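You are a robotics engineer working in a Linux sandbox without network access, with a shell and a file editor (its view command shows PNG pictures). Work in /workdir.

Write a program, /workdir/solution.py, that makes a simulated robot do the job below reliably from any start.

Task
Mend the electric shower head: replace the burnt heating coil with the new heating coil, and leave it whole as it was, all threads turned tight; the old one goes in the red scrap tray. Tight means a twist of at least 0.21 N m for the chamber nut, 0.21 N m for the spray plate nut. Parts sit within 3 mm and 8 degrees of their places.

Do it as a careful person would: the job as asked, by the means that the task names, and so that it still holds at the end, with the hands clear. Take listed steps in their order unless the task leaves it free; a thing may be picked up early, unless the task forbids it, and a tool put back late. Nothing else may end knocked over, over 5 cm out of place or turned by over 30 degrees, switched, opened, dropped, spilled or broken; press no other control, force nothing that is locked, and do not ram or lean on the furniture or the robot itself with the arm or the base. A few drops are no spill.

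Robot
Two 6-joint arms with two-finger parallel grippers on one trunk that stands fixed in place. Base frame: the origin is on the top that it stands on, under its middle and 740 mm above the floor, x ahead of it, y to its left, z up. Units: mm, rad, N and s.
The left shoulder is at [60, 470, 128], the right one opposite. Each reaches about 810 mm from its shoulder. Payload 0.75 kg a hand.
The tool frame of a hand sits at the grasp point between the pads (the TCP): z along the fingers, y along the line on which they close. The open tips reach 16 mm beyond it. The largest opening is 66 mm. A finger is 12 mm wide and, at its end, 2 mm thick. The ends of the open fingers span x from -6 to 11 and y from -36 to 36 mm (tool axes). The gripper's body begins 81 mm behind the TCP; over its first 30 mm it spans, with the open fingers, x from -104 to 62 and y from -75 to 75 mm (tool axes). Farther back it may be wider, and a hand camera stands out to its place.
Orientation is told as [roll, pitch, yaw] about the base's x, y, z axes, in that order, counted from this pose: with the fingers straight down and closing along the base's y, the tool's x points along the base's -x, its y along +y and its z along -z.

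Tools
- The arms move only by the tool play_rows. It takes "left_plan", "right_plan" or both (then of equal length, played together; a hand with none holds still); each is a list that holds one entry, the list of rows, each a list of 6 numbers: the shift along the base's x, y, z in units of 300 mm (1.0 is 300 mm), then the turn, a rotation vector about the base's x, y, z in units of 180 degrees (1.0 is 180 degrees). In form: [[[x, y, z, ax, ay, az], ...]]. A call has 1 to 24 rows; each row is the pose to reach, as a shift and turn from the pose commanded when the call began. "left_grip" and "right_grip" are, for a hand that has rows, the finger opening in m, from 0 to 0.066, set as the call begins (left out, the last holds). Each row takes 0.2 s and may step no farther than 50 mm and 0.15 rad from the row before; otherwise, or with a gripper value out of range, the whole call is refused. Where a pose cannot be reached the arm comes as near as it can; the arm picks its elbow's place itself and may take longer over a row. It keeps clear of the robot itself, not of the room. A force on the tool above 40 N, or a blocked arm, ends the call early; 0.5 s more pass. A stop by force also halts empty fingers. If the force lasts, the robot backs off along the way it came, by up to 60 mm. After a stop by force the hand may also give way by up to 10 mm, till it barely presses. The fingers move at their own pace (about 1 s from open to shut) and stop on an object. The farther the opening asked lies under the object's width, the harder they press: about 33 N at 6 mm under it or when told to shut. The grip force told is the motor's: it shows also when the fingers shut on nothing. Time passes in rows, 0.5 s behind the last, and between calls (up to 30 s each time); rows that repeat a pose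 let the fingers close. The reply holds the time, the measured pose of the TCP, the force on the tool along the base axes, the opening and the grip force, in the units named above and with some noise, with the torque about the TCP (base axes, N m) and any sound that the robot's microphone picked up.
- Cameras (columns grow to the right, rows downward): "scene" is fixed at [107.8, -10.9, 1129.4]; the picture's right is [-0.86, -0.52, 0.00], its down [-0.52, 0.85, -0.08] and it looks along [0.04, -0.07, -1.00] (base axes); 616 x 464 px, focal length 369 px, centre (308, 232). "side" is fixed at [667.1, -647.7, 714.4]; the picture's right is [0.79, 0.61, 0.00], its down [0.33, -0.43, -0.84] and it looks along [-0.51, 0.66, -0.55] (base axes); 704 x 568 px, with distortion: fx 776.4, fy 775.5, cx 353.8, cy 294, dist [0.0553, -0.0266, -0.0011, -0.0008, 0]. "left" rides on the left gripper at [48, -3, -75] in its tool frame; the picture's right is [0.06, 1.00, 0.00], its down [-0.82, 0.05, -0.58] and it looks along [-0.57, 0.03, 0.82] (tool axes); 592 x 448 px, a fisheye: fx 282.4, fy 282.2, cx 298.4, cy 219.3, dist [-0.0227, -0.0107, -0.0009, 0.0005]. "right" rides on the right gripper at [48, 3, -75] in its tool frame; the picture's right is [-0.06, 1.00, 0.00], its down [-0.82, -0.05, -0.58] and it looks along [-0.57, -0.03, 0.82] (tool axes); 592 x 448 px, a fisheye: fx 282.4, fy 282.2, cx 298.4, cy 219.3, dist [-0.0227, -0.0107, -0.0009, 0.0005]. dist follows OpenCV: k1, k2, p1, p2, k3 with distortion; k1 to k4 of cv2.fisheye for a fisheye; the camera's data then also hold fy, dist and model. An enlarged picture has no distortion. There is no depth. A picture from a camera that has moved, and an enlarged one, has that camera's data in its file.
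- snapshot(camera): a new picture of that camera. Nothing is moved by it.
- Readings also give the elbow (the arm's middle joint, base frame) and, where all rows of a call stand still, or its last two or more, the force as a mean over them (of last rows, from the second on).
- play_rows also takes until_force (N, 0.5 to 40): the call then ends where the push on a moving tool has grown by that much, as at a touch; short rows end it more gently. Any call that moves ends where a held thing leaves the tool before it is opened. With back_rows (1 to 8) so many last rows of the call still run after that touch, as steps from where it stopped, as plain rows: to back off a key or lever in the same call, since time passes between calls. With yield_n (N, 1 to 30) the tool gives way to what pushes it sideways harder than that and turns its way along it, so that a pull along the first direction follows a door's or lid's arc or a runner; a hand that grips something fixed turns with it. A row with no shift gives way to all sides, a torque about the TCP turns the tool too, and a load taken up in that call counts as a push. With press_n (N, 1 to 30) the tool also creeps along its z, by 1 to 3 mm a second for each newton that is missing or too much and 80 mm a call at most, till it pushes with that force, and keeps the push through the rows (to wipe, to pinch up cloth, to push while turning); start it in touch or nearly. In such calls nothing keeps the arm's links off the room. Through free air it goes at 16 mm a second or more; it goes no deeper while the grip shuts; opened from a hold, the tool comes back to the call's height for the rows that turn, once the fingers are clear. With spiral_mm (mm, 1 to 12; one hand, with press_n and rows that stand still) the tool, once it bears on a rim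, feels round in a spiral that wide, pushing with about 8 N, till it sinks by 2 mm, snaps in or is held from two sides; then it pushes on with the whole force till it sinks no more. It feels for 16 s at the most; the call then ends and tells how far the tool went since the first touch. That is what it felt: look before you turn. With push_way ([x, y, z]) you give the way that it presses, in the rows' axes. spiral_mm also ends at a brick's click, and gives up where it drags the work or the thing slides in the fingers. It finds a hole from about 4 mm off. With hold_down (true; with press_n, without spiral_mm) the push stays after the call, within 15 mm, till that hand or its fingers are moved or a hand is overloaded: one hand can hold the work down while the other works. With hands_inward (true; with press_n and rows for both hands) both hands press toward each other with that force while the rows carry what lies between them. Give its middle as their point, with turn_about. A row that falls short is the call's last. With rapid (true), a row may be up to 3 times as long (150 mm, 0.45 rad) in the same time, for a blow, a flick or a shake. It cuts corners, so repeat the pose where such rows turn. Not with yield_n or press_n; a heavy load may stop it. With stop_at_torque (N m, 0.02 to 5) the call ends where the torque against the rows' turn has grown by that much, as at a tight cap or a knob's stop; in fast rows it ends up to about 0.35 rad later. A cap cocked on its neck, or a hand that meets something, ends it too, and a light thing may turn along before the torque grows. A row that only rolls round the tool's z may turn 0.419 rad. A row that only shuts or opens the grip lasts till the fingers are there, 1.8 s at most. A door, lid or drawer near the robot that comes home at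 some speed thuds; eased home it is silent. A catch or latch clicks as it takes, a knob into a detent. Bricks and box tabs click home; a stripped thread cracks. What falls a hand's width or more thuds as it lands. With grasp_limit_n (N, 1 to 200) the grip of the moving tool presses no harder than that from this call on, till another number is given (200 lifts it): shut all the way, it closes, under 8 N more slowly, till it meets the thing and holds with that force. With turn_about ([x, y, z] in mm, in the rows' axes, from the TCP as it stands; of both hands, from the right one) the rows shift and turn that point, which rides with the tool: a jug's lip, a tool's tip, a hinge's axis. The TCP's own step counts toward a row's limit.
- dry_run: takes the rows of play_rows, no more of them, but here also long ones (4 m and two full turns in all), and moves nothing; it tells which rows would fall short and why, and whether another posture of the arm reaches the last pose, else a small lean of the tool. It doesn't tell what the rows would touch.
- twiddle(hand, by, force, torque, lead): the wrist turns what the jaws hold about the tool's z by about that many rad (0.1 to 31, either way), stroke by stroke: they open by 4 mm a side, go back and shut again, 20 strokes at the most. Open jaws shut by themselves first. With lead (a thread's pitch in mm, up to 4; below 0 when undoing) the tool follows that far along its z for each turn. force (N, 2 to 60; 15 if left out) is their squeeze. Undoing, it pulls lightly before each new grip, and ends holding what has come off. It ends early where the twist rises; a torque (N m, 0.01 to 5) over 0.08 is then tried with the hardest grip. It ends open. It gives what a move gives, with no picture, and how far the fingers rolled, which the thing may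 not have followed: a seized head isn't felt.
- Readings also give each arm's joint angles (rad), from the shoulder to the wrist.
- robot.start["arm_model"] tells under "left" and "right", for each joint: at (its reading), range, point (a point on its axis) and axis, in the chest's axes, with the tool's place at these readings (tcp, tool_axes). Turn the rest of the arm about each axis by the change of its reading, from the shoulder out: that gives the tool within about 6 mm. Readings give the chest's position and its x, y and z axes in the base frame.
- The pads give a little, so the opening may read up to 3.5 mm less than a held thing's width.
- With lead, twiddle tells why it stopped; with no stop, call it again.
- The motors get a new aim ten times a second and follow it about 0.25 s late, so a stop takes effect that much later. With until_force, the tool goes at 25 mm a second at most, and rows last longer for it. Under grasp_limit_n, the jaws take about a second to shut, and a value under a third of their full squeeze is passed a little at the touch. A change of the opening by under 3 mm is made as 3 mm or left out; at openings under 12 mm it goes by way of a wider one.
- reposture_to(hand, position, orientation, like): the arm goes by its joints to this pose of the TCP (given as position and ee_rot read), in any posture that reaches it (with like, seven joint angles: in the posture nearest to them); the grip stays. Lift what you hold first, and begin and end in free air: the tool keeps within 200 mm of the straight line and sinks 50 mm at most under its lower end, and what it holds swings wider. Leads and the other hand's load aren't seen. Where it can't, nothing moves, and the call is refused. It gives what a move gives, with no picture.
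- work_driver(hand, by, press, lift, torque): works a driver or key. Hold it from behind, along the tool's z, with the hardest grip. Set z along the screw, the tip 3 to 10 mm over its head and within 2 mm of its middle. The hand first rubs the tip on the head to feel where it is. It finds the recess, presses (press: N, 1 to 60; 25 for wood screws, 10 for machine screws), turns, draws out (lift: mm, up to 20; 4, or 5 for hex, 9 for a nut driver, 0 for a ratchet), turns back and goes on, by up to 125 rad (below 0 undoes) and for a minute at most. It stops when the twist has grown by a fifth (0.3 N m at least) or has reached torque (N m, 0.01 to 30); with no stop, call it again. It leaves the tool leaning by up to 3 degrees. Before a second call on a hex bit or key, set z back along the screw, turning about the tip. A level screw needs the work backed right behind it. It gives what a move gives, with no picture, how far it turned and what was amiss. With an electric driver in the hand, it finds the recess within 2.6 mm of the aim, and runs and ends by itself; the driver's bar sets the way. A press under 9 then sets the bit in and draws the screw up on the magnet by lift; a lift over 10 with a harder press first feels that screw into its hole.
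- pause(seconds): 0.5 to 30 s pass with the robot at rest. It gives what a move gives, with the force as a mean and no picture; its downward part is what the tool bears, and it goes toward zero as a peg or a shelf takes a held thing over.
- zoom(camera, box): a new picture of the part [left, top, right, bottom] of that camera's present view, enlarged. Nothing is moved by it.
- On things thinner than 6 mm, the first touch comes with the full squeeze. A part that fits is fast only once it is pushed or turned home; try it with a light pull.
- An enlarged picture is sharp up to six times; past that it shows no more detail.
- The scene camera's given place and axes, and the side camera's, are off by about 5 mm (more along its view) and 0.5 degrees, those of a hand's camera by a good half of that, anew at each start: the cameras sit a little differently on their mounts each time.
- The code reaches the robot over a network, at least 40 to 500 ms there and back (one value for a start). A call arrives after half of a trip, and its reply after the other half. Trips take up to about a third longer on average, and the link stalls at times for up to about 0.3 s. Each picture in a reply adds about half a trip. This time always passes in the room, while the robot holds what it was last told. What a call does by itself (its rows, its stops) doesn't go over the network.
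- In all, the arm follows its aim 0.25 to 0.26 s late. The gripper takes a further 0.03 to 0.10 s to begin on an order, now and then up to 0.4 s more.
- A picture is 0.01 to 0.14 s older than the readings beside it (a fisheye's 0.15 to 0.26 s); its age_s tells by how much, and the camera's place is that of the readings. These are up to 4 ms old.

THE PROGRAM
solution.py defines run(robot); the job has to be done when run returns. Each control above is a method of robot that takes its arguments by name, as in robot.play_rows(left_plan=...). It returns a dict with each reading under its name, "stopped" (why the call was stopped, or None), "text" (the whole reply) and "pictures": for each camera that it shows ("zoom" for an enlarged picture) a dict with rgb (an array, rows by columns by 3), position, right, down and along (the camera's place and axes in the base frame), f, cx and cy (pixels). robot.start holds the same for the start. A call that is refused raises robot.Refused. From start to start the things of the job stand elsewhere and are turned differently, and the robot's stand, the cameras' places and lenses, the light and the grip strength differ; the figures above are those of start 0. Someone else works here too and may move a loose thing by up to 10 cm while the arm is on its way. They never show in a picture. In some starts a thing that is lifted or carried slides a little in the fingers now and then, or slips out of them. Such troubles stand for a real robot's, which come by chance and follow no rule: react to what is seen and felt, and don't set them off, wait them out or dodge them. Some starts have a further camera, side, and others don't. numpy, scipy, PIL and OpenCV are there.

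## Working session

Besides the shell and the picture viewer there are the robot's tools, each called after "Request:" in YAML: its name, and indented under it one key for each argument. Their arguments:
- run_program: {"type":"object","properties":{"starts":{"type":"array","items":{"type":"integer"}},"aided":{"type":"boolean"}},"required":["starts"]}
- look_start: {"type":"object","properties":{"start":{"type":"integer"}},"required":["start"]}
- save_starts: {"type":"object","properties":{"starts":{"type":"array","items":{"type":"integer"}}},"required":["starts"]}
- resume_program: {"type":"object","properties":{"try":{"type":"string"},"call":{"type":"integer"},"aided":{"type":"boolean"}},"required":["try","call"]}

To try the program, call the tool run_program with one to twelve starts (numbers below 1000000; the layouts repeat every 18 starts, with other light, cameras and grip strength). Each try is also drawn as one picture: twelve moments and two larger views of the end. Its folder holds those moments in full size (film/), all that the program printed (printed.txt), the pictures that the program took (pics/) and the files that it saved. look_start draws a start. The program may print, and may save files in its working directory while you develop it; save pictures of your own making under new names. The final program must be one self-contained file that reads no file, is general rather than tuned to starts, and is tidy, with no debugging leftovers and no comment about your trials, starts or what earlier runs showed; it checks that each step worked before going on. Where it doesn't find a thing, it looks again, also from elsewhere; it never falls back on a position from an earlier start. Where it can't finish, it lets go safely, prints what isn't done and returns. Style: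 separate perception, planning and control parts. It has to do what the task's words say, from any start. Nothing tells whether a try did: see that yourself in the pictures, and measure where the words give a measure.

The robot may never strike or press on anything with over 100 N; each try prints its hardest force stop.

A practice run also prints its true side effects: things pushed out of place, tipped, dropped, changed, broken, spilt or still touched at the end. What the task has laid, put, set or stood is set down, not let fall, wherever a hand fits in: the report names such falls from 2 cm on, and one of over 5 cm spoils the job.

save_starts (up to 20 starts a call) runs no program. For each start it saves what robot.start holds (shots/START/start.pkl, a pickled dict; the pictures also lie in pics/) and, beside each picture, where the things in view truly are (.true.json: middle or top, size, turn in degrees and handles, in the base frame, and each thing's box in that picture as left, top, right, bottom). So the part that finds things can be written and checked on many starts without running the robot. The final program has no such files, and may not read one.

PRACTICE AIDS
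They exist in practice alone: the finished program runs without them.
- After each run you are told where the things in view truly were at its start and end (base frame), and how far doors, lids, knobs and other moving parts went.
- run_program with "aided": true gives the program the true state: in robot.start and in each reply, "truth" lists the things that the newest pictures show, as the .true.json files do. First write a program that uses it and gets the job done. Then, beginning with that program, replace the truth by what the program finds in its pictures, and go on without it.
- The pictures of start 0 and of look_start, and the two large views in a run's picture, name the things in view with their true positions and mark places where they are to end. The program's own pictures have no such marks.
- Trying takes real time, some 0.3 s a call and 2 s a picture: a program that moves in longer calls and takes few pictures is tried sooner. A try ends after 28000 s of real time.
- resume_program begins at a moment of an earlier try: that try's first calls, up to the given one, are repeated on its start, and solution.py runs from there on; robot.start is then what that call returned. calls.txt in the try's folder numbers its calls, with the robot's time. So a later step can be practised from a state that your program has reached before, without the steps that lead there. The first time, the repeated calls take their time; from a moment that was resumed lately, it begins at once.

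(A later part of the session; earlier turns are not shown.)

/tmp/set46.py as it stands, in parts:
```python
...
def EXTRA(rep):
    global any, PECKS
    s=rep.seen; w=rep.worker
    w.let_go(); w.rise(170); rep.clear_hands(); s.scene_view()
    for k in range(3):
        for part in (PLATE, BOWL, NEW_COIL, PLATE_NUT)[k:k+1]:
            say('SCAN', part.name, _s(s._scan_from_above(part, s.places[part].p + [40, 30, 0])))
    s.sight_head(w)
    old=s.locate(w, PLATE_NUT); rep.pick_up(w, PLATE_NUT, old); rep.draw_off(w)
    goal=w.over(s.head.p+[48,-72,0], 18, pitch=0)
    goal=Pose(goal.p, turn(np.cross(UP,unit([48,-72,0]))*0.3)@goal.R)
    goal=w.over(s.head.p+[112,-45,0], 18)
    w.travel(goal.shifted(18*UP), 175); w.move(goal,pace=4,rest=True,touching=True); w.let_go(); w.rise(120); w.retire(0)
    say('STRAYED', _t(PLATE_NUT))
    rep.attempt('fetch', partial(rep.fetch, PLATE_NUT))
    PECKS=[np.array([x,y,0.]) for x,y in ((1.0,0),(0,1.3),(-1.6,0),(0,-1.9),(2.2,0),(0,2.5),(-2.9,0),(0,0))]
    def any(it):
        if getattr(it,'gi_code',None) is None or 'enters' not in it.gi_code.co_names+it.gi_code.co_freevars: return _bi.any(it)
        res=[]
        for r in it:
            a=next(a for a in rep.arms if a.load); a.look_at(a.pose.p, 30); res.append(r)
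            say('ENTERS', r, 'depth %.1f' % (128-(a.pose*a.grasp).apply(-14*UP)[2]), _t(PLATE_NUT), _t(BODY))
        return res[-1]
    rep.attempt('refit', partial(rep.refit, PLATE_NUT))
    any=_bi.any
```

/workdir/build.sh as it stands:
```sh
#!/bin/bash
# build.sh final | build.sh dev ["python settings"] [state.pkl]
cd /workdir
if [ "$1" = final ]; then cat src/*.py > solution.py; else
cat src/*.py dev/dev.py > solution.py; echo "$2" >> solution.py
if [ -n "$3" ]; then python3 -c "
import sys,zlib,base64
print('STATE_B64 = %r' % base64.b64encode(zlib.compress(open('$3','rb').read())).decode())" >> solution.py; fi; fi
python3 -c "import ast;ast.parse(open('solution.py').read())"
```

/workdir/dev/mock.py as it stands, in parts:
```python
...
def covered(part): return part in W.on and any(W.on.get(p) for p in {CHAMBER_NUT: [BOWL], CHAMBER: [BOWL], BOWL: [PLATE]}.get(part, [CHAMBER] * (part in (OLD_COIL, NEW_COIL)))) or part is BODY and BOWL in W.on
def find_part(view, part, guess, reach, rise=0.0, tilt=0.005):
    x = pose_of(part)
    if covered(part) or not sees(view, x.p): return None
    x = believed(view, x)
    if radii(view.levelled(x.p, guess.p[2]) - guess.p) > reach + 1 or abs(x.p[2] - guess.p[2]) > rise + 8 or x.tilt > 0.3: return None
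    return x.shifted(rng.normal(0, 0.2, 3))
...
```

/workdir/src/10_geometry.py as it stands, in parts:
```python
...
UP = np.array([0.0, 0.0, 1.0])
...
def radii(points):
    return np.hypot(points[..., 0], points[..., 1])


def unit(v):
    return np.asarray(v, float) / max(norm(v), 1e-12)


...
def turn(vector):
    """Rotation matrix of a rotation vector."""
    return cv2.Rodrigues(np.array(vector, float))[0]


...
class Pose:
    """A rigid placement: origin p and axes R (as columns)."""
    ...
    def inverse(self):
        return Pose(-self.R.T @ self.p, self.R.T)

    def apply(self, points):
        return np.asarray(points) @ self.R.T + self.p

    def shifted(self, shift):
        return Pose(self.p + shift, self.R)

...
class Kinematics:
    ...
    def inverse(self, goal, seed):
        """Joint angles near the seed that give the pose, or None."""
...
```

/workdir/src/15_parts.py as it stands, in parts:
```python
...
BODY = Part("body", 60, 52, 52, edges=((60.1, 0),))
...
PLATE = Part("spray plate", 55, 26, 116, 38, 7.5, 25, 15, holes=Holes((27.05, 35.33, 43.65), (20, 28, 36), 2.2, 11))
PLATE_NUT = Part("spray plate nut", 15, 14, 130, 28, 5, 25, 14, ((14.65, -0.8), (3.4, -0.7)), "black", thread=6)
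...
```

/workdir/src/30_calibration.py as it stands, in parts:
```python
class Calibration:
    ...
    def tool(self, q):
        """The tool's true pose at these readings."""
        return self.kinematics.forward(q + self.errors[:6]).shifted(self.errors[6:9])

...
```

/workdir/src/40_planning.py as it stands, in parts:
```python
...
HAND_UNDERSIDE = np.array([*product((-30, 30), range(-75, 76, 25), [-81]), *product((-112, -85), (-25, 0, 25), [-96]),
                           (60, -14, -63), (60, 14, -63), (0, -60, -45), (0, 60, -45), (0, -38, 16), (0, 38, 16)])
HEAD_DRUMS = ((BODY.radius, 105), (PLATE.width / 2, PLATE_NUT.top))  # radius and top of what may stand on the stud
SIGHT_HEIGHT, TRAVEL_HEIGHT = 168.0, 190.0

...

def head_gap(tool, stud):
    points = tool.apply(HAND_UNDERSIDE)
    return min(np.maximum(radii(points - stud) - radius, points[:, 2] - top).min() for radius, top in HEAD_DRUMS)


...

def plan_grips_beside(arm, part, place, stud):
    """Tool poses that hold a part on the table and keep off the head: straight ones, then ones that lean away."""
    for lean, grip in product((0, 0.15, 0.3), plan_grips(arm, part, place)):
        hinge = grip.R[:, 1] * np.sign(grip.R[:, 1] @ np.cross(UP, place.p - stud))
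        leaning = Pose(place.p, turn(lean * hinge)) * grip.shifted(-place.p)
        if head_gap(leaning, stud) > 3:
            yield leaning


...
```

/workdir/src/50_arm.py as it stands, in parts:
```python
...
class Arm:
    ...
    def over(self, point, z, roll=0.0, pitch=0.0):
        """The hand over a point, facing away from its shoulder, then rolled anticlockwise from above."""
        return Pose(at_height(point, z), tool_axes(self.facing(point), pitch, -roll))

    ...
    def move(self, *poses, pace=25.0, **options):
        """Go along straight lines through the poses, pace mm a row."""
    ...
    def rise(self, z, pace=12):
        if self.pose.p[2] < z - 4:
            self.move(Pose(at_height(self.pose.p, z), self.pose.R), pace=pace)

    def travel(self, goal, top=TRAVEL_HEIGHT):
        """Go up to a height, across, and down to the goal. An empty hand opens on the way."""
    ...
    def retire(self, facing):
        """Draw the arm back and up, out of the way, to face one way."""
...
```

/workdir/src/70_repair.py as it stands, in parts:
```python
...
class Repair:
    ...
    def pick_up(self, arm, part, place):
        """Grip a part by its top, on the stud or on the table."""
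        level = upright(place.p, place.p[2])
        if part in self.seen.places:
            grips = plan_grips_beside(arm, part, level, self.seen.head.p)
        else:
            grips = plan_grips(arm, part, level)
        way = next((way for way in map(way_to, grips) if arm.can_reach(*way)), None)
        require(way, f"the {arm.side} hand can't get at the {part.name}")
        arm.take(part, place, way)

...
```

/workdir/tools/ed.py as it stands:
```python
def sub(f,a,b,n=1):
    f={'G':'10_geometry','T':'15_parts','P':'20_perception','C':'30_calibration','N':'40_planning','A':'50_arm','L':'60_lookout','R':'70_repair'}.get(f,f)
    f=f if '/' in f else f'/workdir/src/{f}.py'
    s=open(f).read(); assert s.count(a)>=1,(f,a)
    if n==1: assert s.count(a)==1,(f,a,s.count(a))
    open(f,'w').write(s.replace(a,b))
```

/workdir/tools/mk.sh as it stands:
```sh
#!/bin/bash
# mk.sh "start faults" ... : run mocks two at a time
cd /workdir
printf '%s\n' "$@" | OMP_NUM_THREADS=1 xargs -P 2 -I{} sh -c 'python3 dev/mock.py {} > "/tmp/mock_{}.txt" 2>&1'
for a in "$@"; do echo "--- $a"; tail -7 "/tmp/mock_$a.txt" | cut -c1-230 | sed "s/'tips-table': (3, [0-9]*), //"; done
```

```bash
cd /workdir; cat > /tmp/edit3.py <<'EOF'
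exec(open('/workdir/tools/ed.py').read())
sub('N','''HEAD_DRUMS = ((BODY.radius, 105), (PLATE.width / 2, PLATE_NUT.top))  # radius and top of what may stand on the stud
''','''HEAD_DRUMS = ((0, 60, 105), (0, 19, 130), (73, 16, 43), (93, 16, 43))  # how far along the pipe, radius and top
''')
sub('N','''def head_gap(tool, stud):
    points = tool.apply(HAND_UNDERSIDE)
    return min(np.maximum(radii(points - stud) - radius, points[:, 2] - top).min() for radius, top in HEAD_DRUMS)
''','''def head_gap(tool, head):
    points = (head.inverse() * tool).apply(HAND_UNDERSIDE)
    return min(np.maximum(radii(points - [along, 0, 0]) - radius, points[:, 2] - top).min()
               for along, radius, top in HEAD_DRUMS)
''')
sub('N','def plan_grips_beside(arm, part, place, stud):','def plan_grips_beside(arm, part, place, head):')
sub('N','np.cross(UP, place.p - stud))','np.cross(UP, place.p - head.p))')
sub('N','head_gap(leaning, stud)','head_gap(leaning, head)')
sub('R','plan_grips_beside(arm, part, level, self.seen.head.p)','plan_grips_beside(arm, part, level, self.seen.head)')
s=open('/tmp/set46.py').read()
s=s.replace('''    goal=w.over(s.head.p+[48,-72,0], 18, pitch=0)
    goal=Pose(goal.p, turn(np.cross(UP,unit([48,-72,0]))*0.3)@goal.R)
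    goal=w.over(s.head.p+[112,-45,0], 18)
    w.travel(goal.shifted(18*UP), 175)''','''    goal=w.over(s.head.p+[68,-54,0], 18)
    w.travel(goal.shifted(18*UP), 152)''').replace('w.rise(120); w.retire(0)','w.rise(150); w.move(w.over(s.head.p+[30,60,0],190)); w.retire(0)')
open('/tmp/set46.py','w').write(s)
EOF
python3 /tmp/edit3.py; tools/mk.sh "4 fling@100,20,-80,nut" "4 fling@100,68,-54,nut" | grep -v "is tight"; ./build.sh dev "$(cat /tmp/base46.py /tmp/set46.py)"
```

```text
--- 4 fling@100,20,-80,nut
While trying to put the spray plate nut back: the right hand can't get at the spray plate nut
While trying to put the spray plate nut back: the right hand can't get at the spray plate nut
While trying to put the spray plate nut back: the right hand can't get at the spray plate nut
While trying to put the spray plate nut back: the right hand can't get at the spray plate nut
Not done: put the spray plate nut back; tighten the spray plate nut; put the head back in its place
4 calls 627 t 1270 home miss 93 on 5 off ['spray plate nut', 'burnt coil'] tight [0.35]
    {'hand-pole': (13, 78), 'hand-hand': (7, 467), 'hand-head': (8, 392), 'tips-parked': (10, 553), 'load-parked': (13, 518)}
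--- 4 fling@100,68,-54,nut
While trying to take off the spray plate nut: the spray plate nut has slipped out
While trying to take off the spray plate nut: the spray plate nut isn't to be seen
The shower head is mended.
4 calls 690 t 1414 home miss 1 on 6 off ['burnt coil'] tight [0.35, 0.35]
    {'hand-pole': (13, 78), 'hand-hand': (7, 477), 'hand-head': (8, 402), 'tips-head': (9, 194), 'load-parked': (13, 528)}
```

Request:
resume_program:
  try: "033_start46"
  call: 249
  aided: true

```text
start 46: the program ran to its end; ended at 898 s after 213 calls; force stops 0; side effects: none; picture: runs/040_start46/film.png
truly, at the start (base frame, mm): shower head body middle [176.0, 40.0, 64.0], turned -64.0 degrees; spreader bowl middle [155.0, 30.0, 74.0], turned -64.0 degrees; spray plate middle [155.0, 30.0, 103.0], turned -64.0 degrees; new heating coil middle [41.0, -314.0, 29.0], turned 28.0 degrees; spray plate nut middle [155.0, 30.0, 123.0], turned -64.0 degrees; scrap tray top [215.0, -277.0, 4.0], turned -86.0 degrees; red scrap tray middle [215.0, -277.0, 13.0], turned -86.0 degrees; spare coil board middle [41.0, -261.0, 5.0], turned -101.0 degrees; shower head leaflet middle [414.0, 60.0, 133.0], turned -93.0 degrees
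truly, at the end (base frame, mm): shower head body middle [147.0, -6.0, 64.0], turned 171.0 degrees; heating chamber middle [151.0, 17.0, 47.0], turned 171.0 degrees; spreader bowl middle [175.0, 319.0, 28.0], turned -161.0 degrees; spray plate middle [201.0, 192.0, 13.0], turned -173.0 degrees; new heating coil middle [41.0, -314.0, 29.0], turned 28.0 degrees; chamber nut middle [151.0, 17.0, 83.0], turned -93.0 degrees; spray plate nut middle [225.0, -41.0, 7.0], turned 162.0 degrees; scrap tray top [215.0, -277.0, 4.0], turned -86.0 degrees; red scrap tray middle [215.0, -277.0, 13.0], turned -86.0 degrees
While trying to fetch: it is nowhere to be seen
While trying to refit: the spray plate nut isn't to be seen
While trying to fetch the spray plate nut: it is nowhere to be seen
The shower head is mended.
```

```bash
cd /workdir; grep -v "= *$" runs/040_start46/trace.txt | sed 's/find_part(view /fp(/' | awk '!/fp\(.*\) *\{/ || / = /' | cut -c1-190 | head -70; ls runs/040_start46/pics/*.png | sed 's/.*\///' | tr '\n' ' '
```

```text
[0 549s] ===== 98 extra
[1 551s] let_go(L) L@<154.9 14.8 90.1 y-33 t0.6> w66
[2 553s] >unload(L)
[2 553s] unload
[2 553s] let_go(L) L@<153.4 17.5 163.5 y-32 t2.3> w66
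[4 555s] restate_aim(L) L@<153.2 18.0 191.2 y-31 t2.4> w66
[7 564s] >unload(R)
[7 564s] unload
[8 566s] let_go(R) R@<131.4 -78.8 35.1 y-100 t120.2> w66
[11 573s] restate_aim(R) R@<103.1 -238.6 325.4 y-101 t0.9> w66
[14 578s] SCAN spray plate ()
[15 578s] SCAN spreader bowl ()
[16 578s] fp(new coil <-9.0 -284.0 40.0 y0 t0.0> 55.0) = <38.4 -302.9 41.3 y0 t0.1> {new 41 -314 9-49 y28 t0}
[16 578s] SCAN new coil (<38.4 -302.9 41.3 y0 t0.1>)
[19 590s] fp(body <151.0 17.0 52.0 y0 t0.0> 25) = <152.5 15.5 51.7 y0 t0.1> {body 152 17 0-128 y-99 t0}
[20 590s] find_pipe((view) [152.5 15.5 0.0]) = -1.75 {body 152 17 0-128 y-99 t0}
[23 596s] fp(spray plate nut <103.0 240.0 14.0 y0 t0.0> 18 4) = <107.9 240.1 14.9 y0 t0.2> {nut 103 240 0-14 y155 t0}
[24 596s] can_reach(L <107.9 240.1 51.9 y102 t0.0> <107.9 240.1 19.9 y102 t0.0>) = True
[25 600s] reach(L <107.9 240.1 51.9 y102 t0.0> <107.9 240.1 19.9 y102 t0.0>) miss [0.2 0.4 0.1]
[27 603s] clasp(L 28 25) L@<108.2 241.2 19.5 y101 t0.0> w29 {body 152 17 0-128 y-99 t0}
[32 618s] let_go(L) L@<227.8 -40.4 20.8 y109 t0.7> w66
[35 628s] STRAYED {nut 225 -41 0-14 y162 t0}
[38 628s] fp(spray plate nut <332.4 171.5 14.0 y0 t0.0> 55.0) = <357.5 182.5 12.6 y-0 t0.0> {nut 225 -41 0-14 y162 t0}
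[39 628s] fp(spray plate nut <152.4 327.3 14.0 y0 t0.0> 55.0) = <194.0 332.1 14.6 y-0 t0.2> {nut 225 -41 0-14 y162 t0}
[42 628s] fp(spray plate nut <242.6 -296.2 14.0 y0 t0.0> 55.0) = <261.0 -325.1 15.5 y0 t0.0> {nut 225 -41 0-14 y162 t0}
[42 628s] let_go(L) L@<298.7 468.5 321.9 y-180 t0.2> w66
[49 651s] let_go(R) R@<259.9 -326.1 82.7 y149 t0.4> w66
[59 663s] let_go(R) R@<300.1 -469.7 319.7 y-180 t0.0> w66
[67 671s] let_go(R) R@<300.1 -469.7 319.7 y-180 t0.0> w66
[74 680s] fp(spray plate nut <-58.5 250.3 14.0 y0 t0.0> 55.0 4 0.005) = <-79.6 233.7 22.3 y-0 t0.1> {nut 225 -41 0-14 y162 t0}
[75 680s] let_go(R) R@<300.1 -469.7 319.7 y-180 t0.0> w66
[83 687s] fp(spray plate nut <31.5 74.0 14.0 y0 t0.0> 55.0 4 0.005) = <50.4 29.1 15.6 y0 t0.2> {nut 225 -41 0-14 y162 t0}
[83 687s] let_go(R) R@<300.1 -469.7 319.7 y-180 t0.0> w66
[90 701s] let_go(R) R@<300.1 -469.7 319.7 y-180 t0.0> w66
[99 707s] >unload(R)
[99 707s] unload
[99 707s] let_go(R) R@<300.1 -469.7 319.7 y-180 t0.0> w66
[99 707s] >unload(L)
[99 707s] unload
[99 707s] let_go(L) L@<164.1 61.4 200.0 y105 t0.4> w66
[101 719s] let_go(L) L@<300.3 470.1 321.5 y-180 t0.2> w66
[104 726s] fp(body <152.5 15.5 52.0 y0 t0.0> 25) = <151.3 16.3 51.8 y0 t0.3> {body 151 17 0-128 y-99 t0}
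[105 726s] find_pipe((view) [151.3 16.2 0.0]) = -1.76 {body 151 17 0-128 y-99 t0}
[110 741s] reach(R <132.9 -78.0 36.0 y-101 t120.0> across=1.5 height=2 tries=3) miss [-1.1 0.4 -1.0]
[110 741s] reach_from_side(R <132.9 -78.0 36.0 y-101 t120.0>) q[1.4 0.2 2.6 -0.0 -0.8 -0.0]
[112 744s] clasp(R 26.0) R@<132.7 -77.8 34.9 y-101 t119.7> w26 {body 152 17 0-128 y-99 t0}
[116 752s] fp(body <151.3 16.2 52.0 y0 t0.0> 12) = <151.9 16.0 51.8 y0 t0.1> {body 151 17 0-128 y-99 t0}
[116 752s] find_tip(view [151.9 16.0 128.0]) = [151.6 16.4 128.0] {body 151 17 0-128 y-99 t0}
[136 779s] fp(body <151.6 16.4 52.0 y0 t0.0> 12) = <151.8 15.7 52.0 y0 t0.2> {body 151 17 0-128 y-99 t0}
[136 779s] find_tip(view [151.8 15.7 128.0]) = [151.6 16.1 128.0] {body 151 17 0-128 y-99 t0}
[140 784s] >unload(L)
[140 784s] unload
[140 784s] let_go(L) L@<152.0 18.0 164.2 y33 t0.5> w66
[143 794s] >unload(R)
[143 794s] unload
[144 795s] let_go(R) R@<132.8 -78.2 34.8 y-101 t119.7> w66
[151 807s] fp(spray plate nut <151.5 327.9 14.0 y0 t0.0> 55.0) = <194.1 332.2 14.3 y0 t0.1> {nut 225 -41 0-14 y162 t0}
[154 807s] fp(spray plate nut <241.7 -295.6 14.0 y0 t0.0> 55.0) = <263.3 -330.5 15.1 y0 t0.3> {nut 225 -41 0-14 y162 t0}
[154 807s] let_go(L) L@<299.1 470.1 320.0 y-180 t0.2> w66
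[161 830s] let_go(R) R@<262.8 -331.6 84.0 y148 t0.1> w66
[171 842s] fp(spray plate nut <302.9 162.2 14.0 y0 t0.0> 55.0 4 0.005) = <352.6 170.5 14.6 y-0 t0.0> {nut 225 -41 0-14 y162 t0}
[171 842s] let_go(R) R@<300.8 -469.2 320.6 y-180 t0.1> w66
[179 850s] let_go(R) R@<300.8 -469.2 320.6 y-180 t0.1> w66
[187 858s] let_go(R) R@<300.8 -469.2 320.6 y-180 t0.1> w66
[195 866s] fp(spray plate nut <31.5 74.0 14.0 y0 t0.0> 55.0 4 0.005) = <46.0 30.1 15.0 y0 t0.2> {nut 225 -41 0-14 y162 t0}
[195 866s] let_go(R) R@<300.8 -469.2 320.6 y-180 t0.1> w66
[202 880s] let_go(R) R@<300.8 -469.2 320.6 y-180 t0.1> w66
[211 886s] >unload(R)
[211 886s] unload
[211 886s] let_go(R) R@<300.8 -469.2 320.6 y-180 t0.1> w66
309_scene.png 310_zoom.png 311_zoom.png 312_zoom.png 315_zoom.png 316_left.png 319_zoom.png 333_zoom.png 334_zoom.png 335_zoom.png 336_zoom.png 337_zoom.png 338_zoom.png 339_zoom.png 343_zoom.png 345_zoom.png 347_zoom.png 351_zoom.png 352_zoom.png 353_zoom.png 354_zoom.png 355_zoom.png 356_zoom.png 357_zoom.png 359_zoom.png 360_zoom.png 361_zoom.png 362_zoom.png 363_zoom.png 364_zoom.png 365_zoom.png 368_zoom.png 369_zoom.png 370_zoom.png 371_zoom.png 372_zoom.png 373_zoom.png 374_zoom.png 376_zoom.png 377_zoom.png 378_zoom.png 379_zoom.png 380_zoom.png 381_zoom.png 382_zoom.png 385_zoom.png 387_zoom.png 389_zoom.png 392_zoom.png 393_zoom.png 394_zoom.png 395_zoom.png 396_zoom.png 397_zoom.png 398_zoom.png 404_zoom.png 405_right.png 416_zoom.png 421_zoom.png 423_zoom.png 425_zoom.png 428_zoom.png 429_zoom.png 430_zoom.png 431_zoom.png 432_zoom.png 433_zoom.png 434_zoom.png 437_zoom.png 439_zoom.png 441_zoom.png 450_zoom.png 451_zoom.png 452_zoom.png 453_zoom.png 454_zoom.png 455_zoom.png 456_zoom.png 459_zoom.png 461_zoom.png 463_zoom.png 468_zoom.png 469_zoom.png 470_zoom.png 471_zoom.png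 472_zoom.png 473_zoom.png 474_zoom.png 476_zoom.png 477_zoom.png 478_zoom.png 479_zoom.png 480_zoom.png 481_zoom.png 482_zoom.png 484_zoom.png 485_zoom.png 486_zoom.png 487_zoom.png 488_zoom.png 489_zoom.png 490_zoom.png 492_zoom.png 493_zoom.png 494_zoom.png 495_zoom.png 496_zoom.png 497_zoom.png 498_zoom.png 501_zoom.png 503_zoom.png 505_zoom.png 508_zoom.png 509_zoom.png 510_zoom.png 512_zoom.png 513_zoom.png 514_zoom.png 515_zoom.png 
```

```bash
cd /workdir; ls; ls runs 2>/dev/null | tail -20; wc -l src/*; cat build.sh
```

```text
build.sh
dev
exp
old
pics
runs
shots
solution.py
src
start0
tools
v
031_start16
032_start16
033_start36
033_start37
033_start38
033_start39
033_start40
033_start41
033_start42
033_start43
033_start44
033_start45
033_start46
033_start47
034_start46
035_start46
036_start46
037_start46
038_start46
040_start46
  263 src/10_geometry.py
   50 src/15_parts.py
  322 src/20_perception.py
   41 src/30_calibration.py
  193 src/40_planning.py
  348 src/50_arm.py
  273 src/60_lookout.py
  455 src/70_repair.py
 1945 total
#!/bin/bash
# build.sh final | build.sh dev ["python settings"] [state.pkl]
cd /workdir
if [ "$1" = final ]; then cat src/*.py > solution.py; else
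cat src/*.py dev/dev.py > solution.py; echo "$2" >> solution.py
if [ -n "$3" ]; then python3 -c "
import sys,zlib,base64
print('STATE_B64 = %r' % base64.b64encode(zlib.compress(open('$3','rb').read())).decode())" >> solution.py; fi; fi
python3 -c "import ast;ast.parse(open('solution.py').read())"
```

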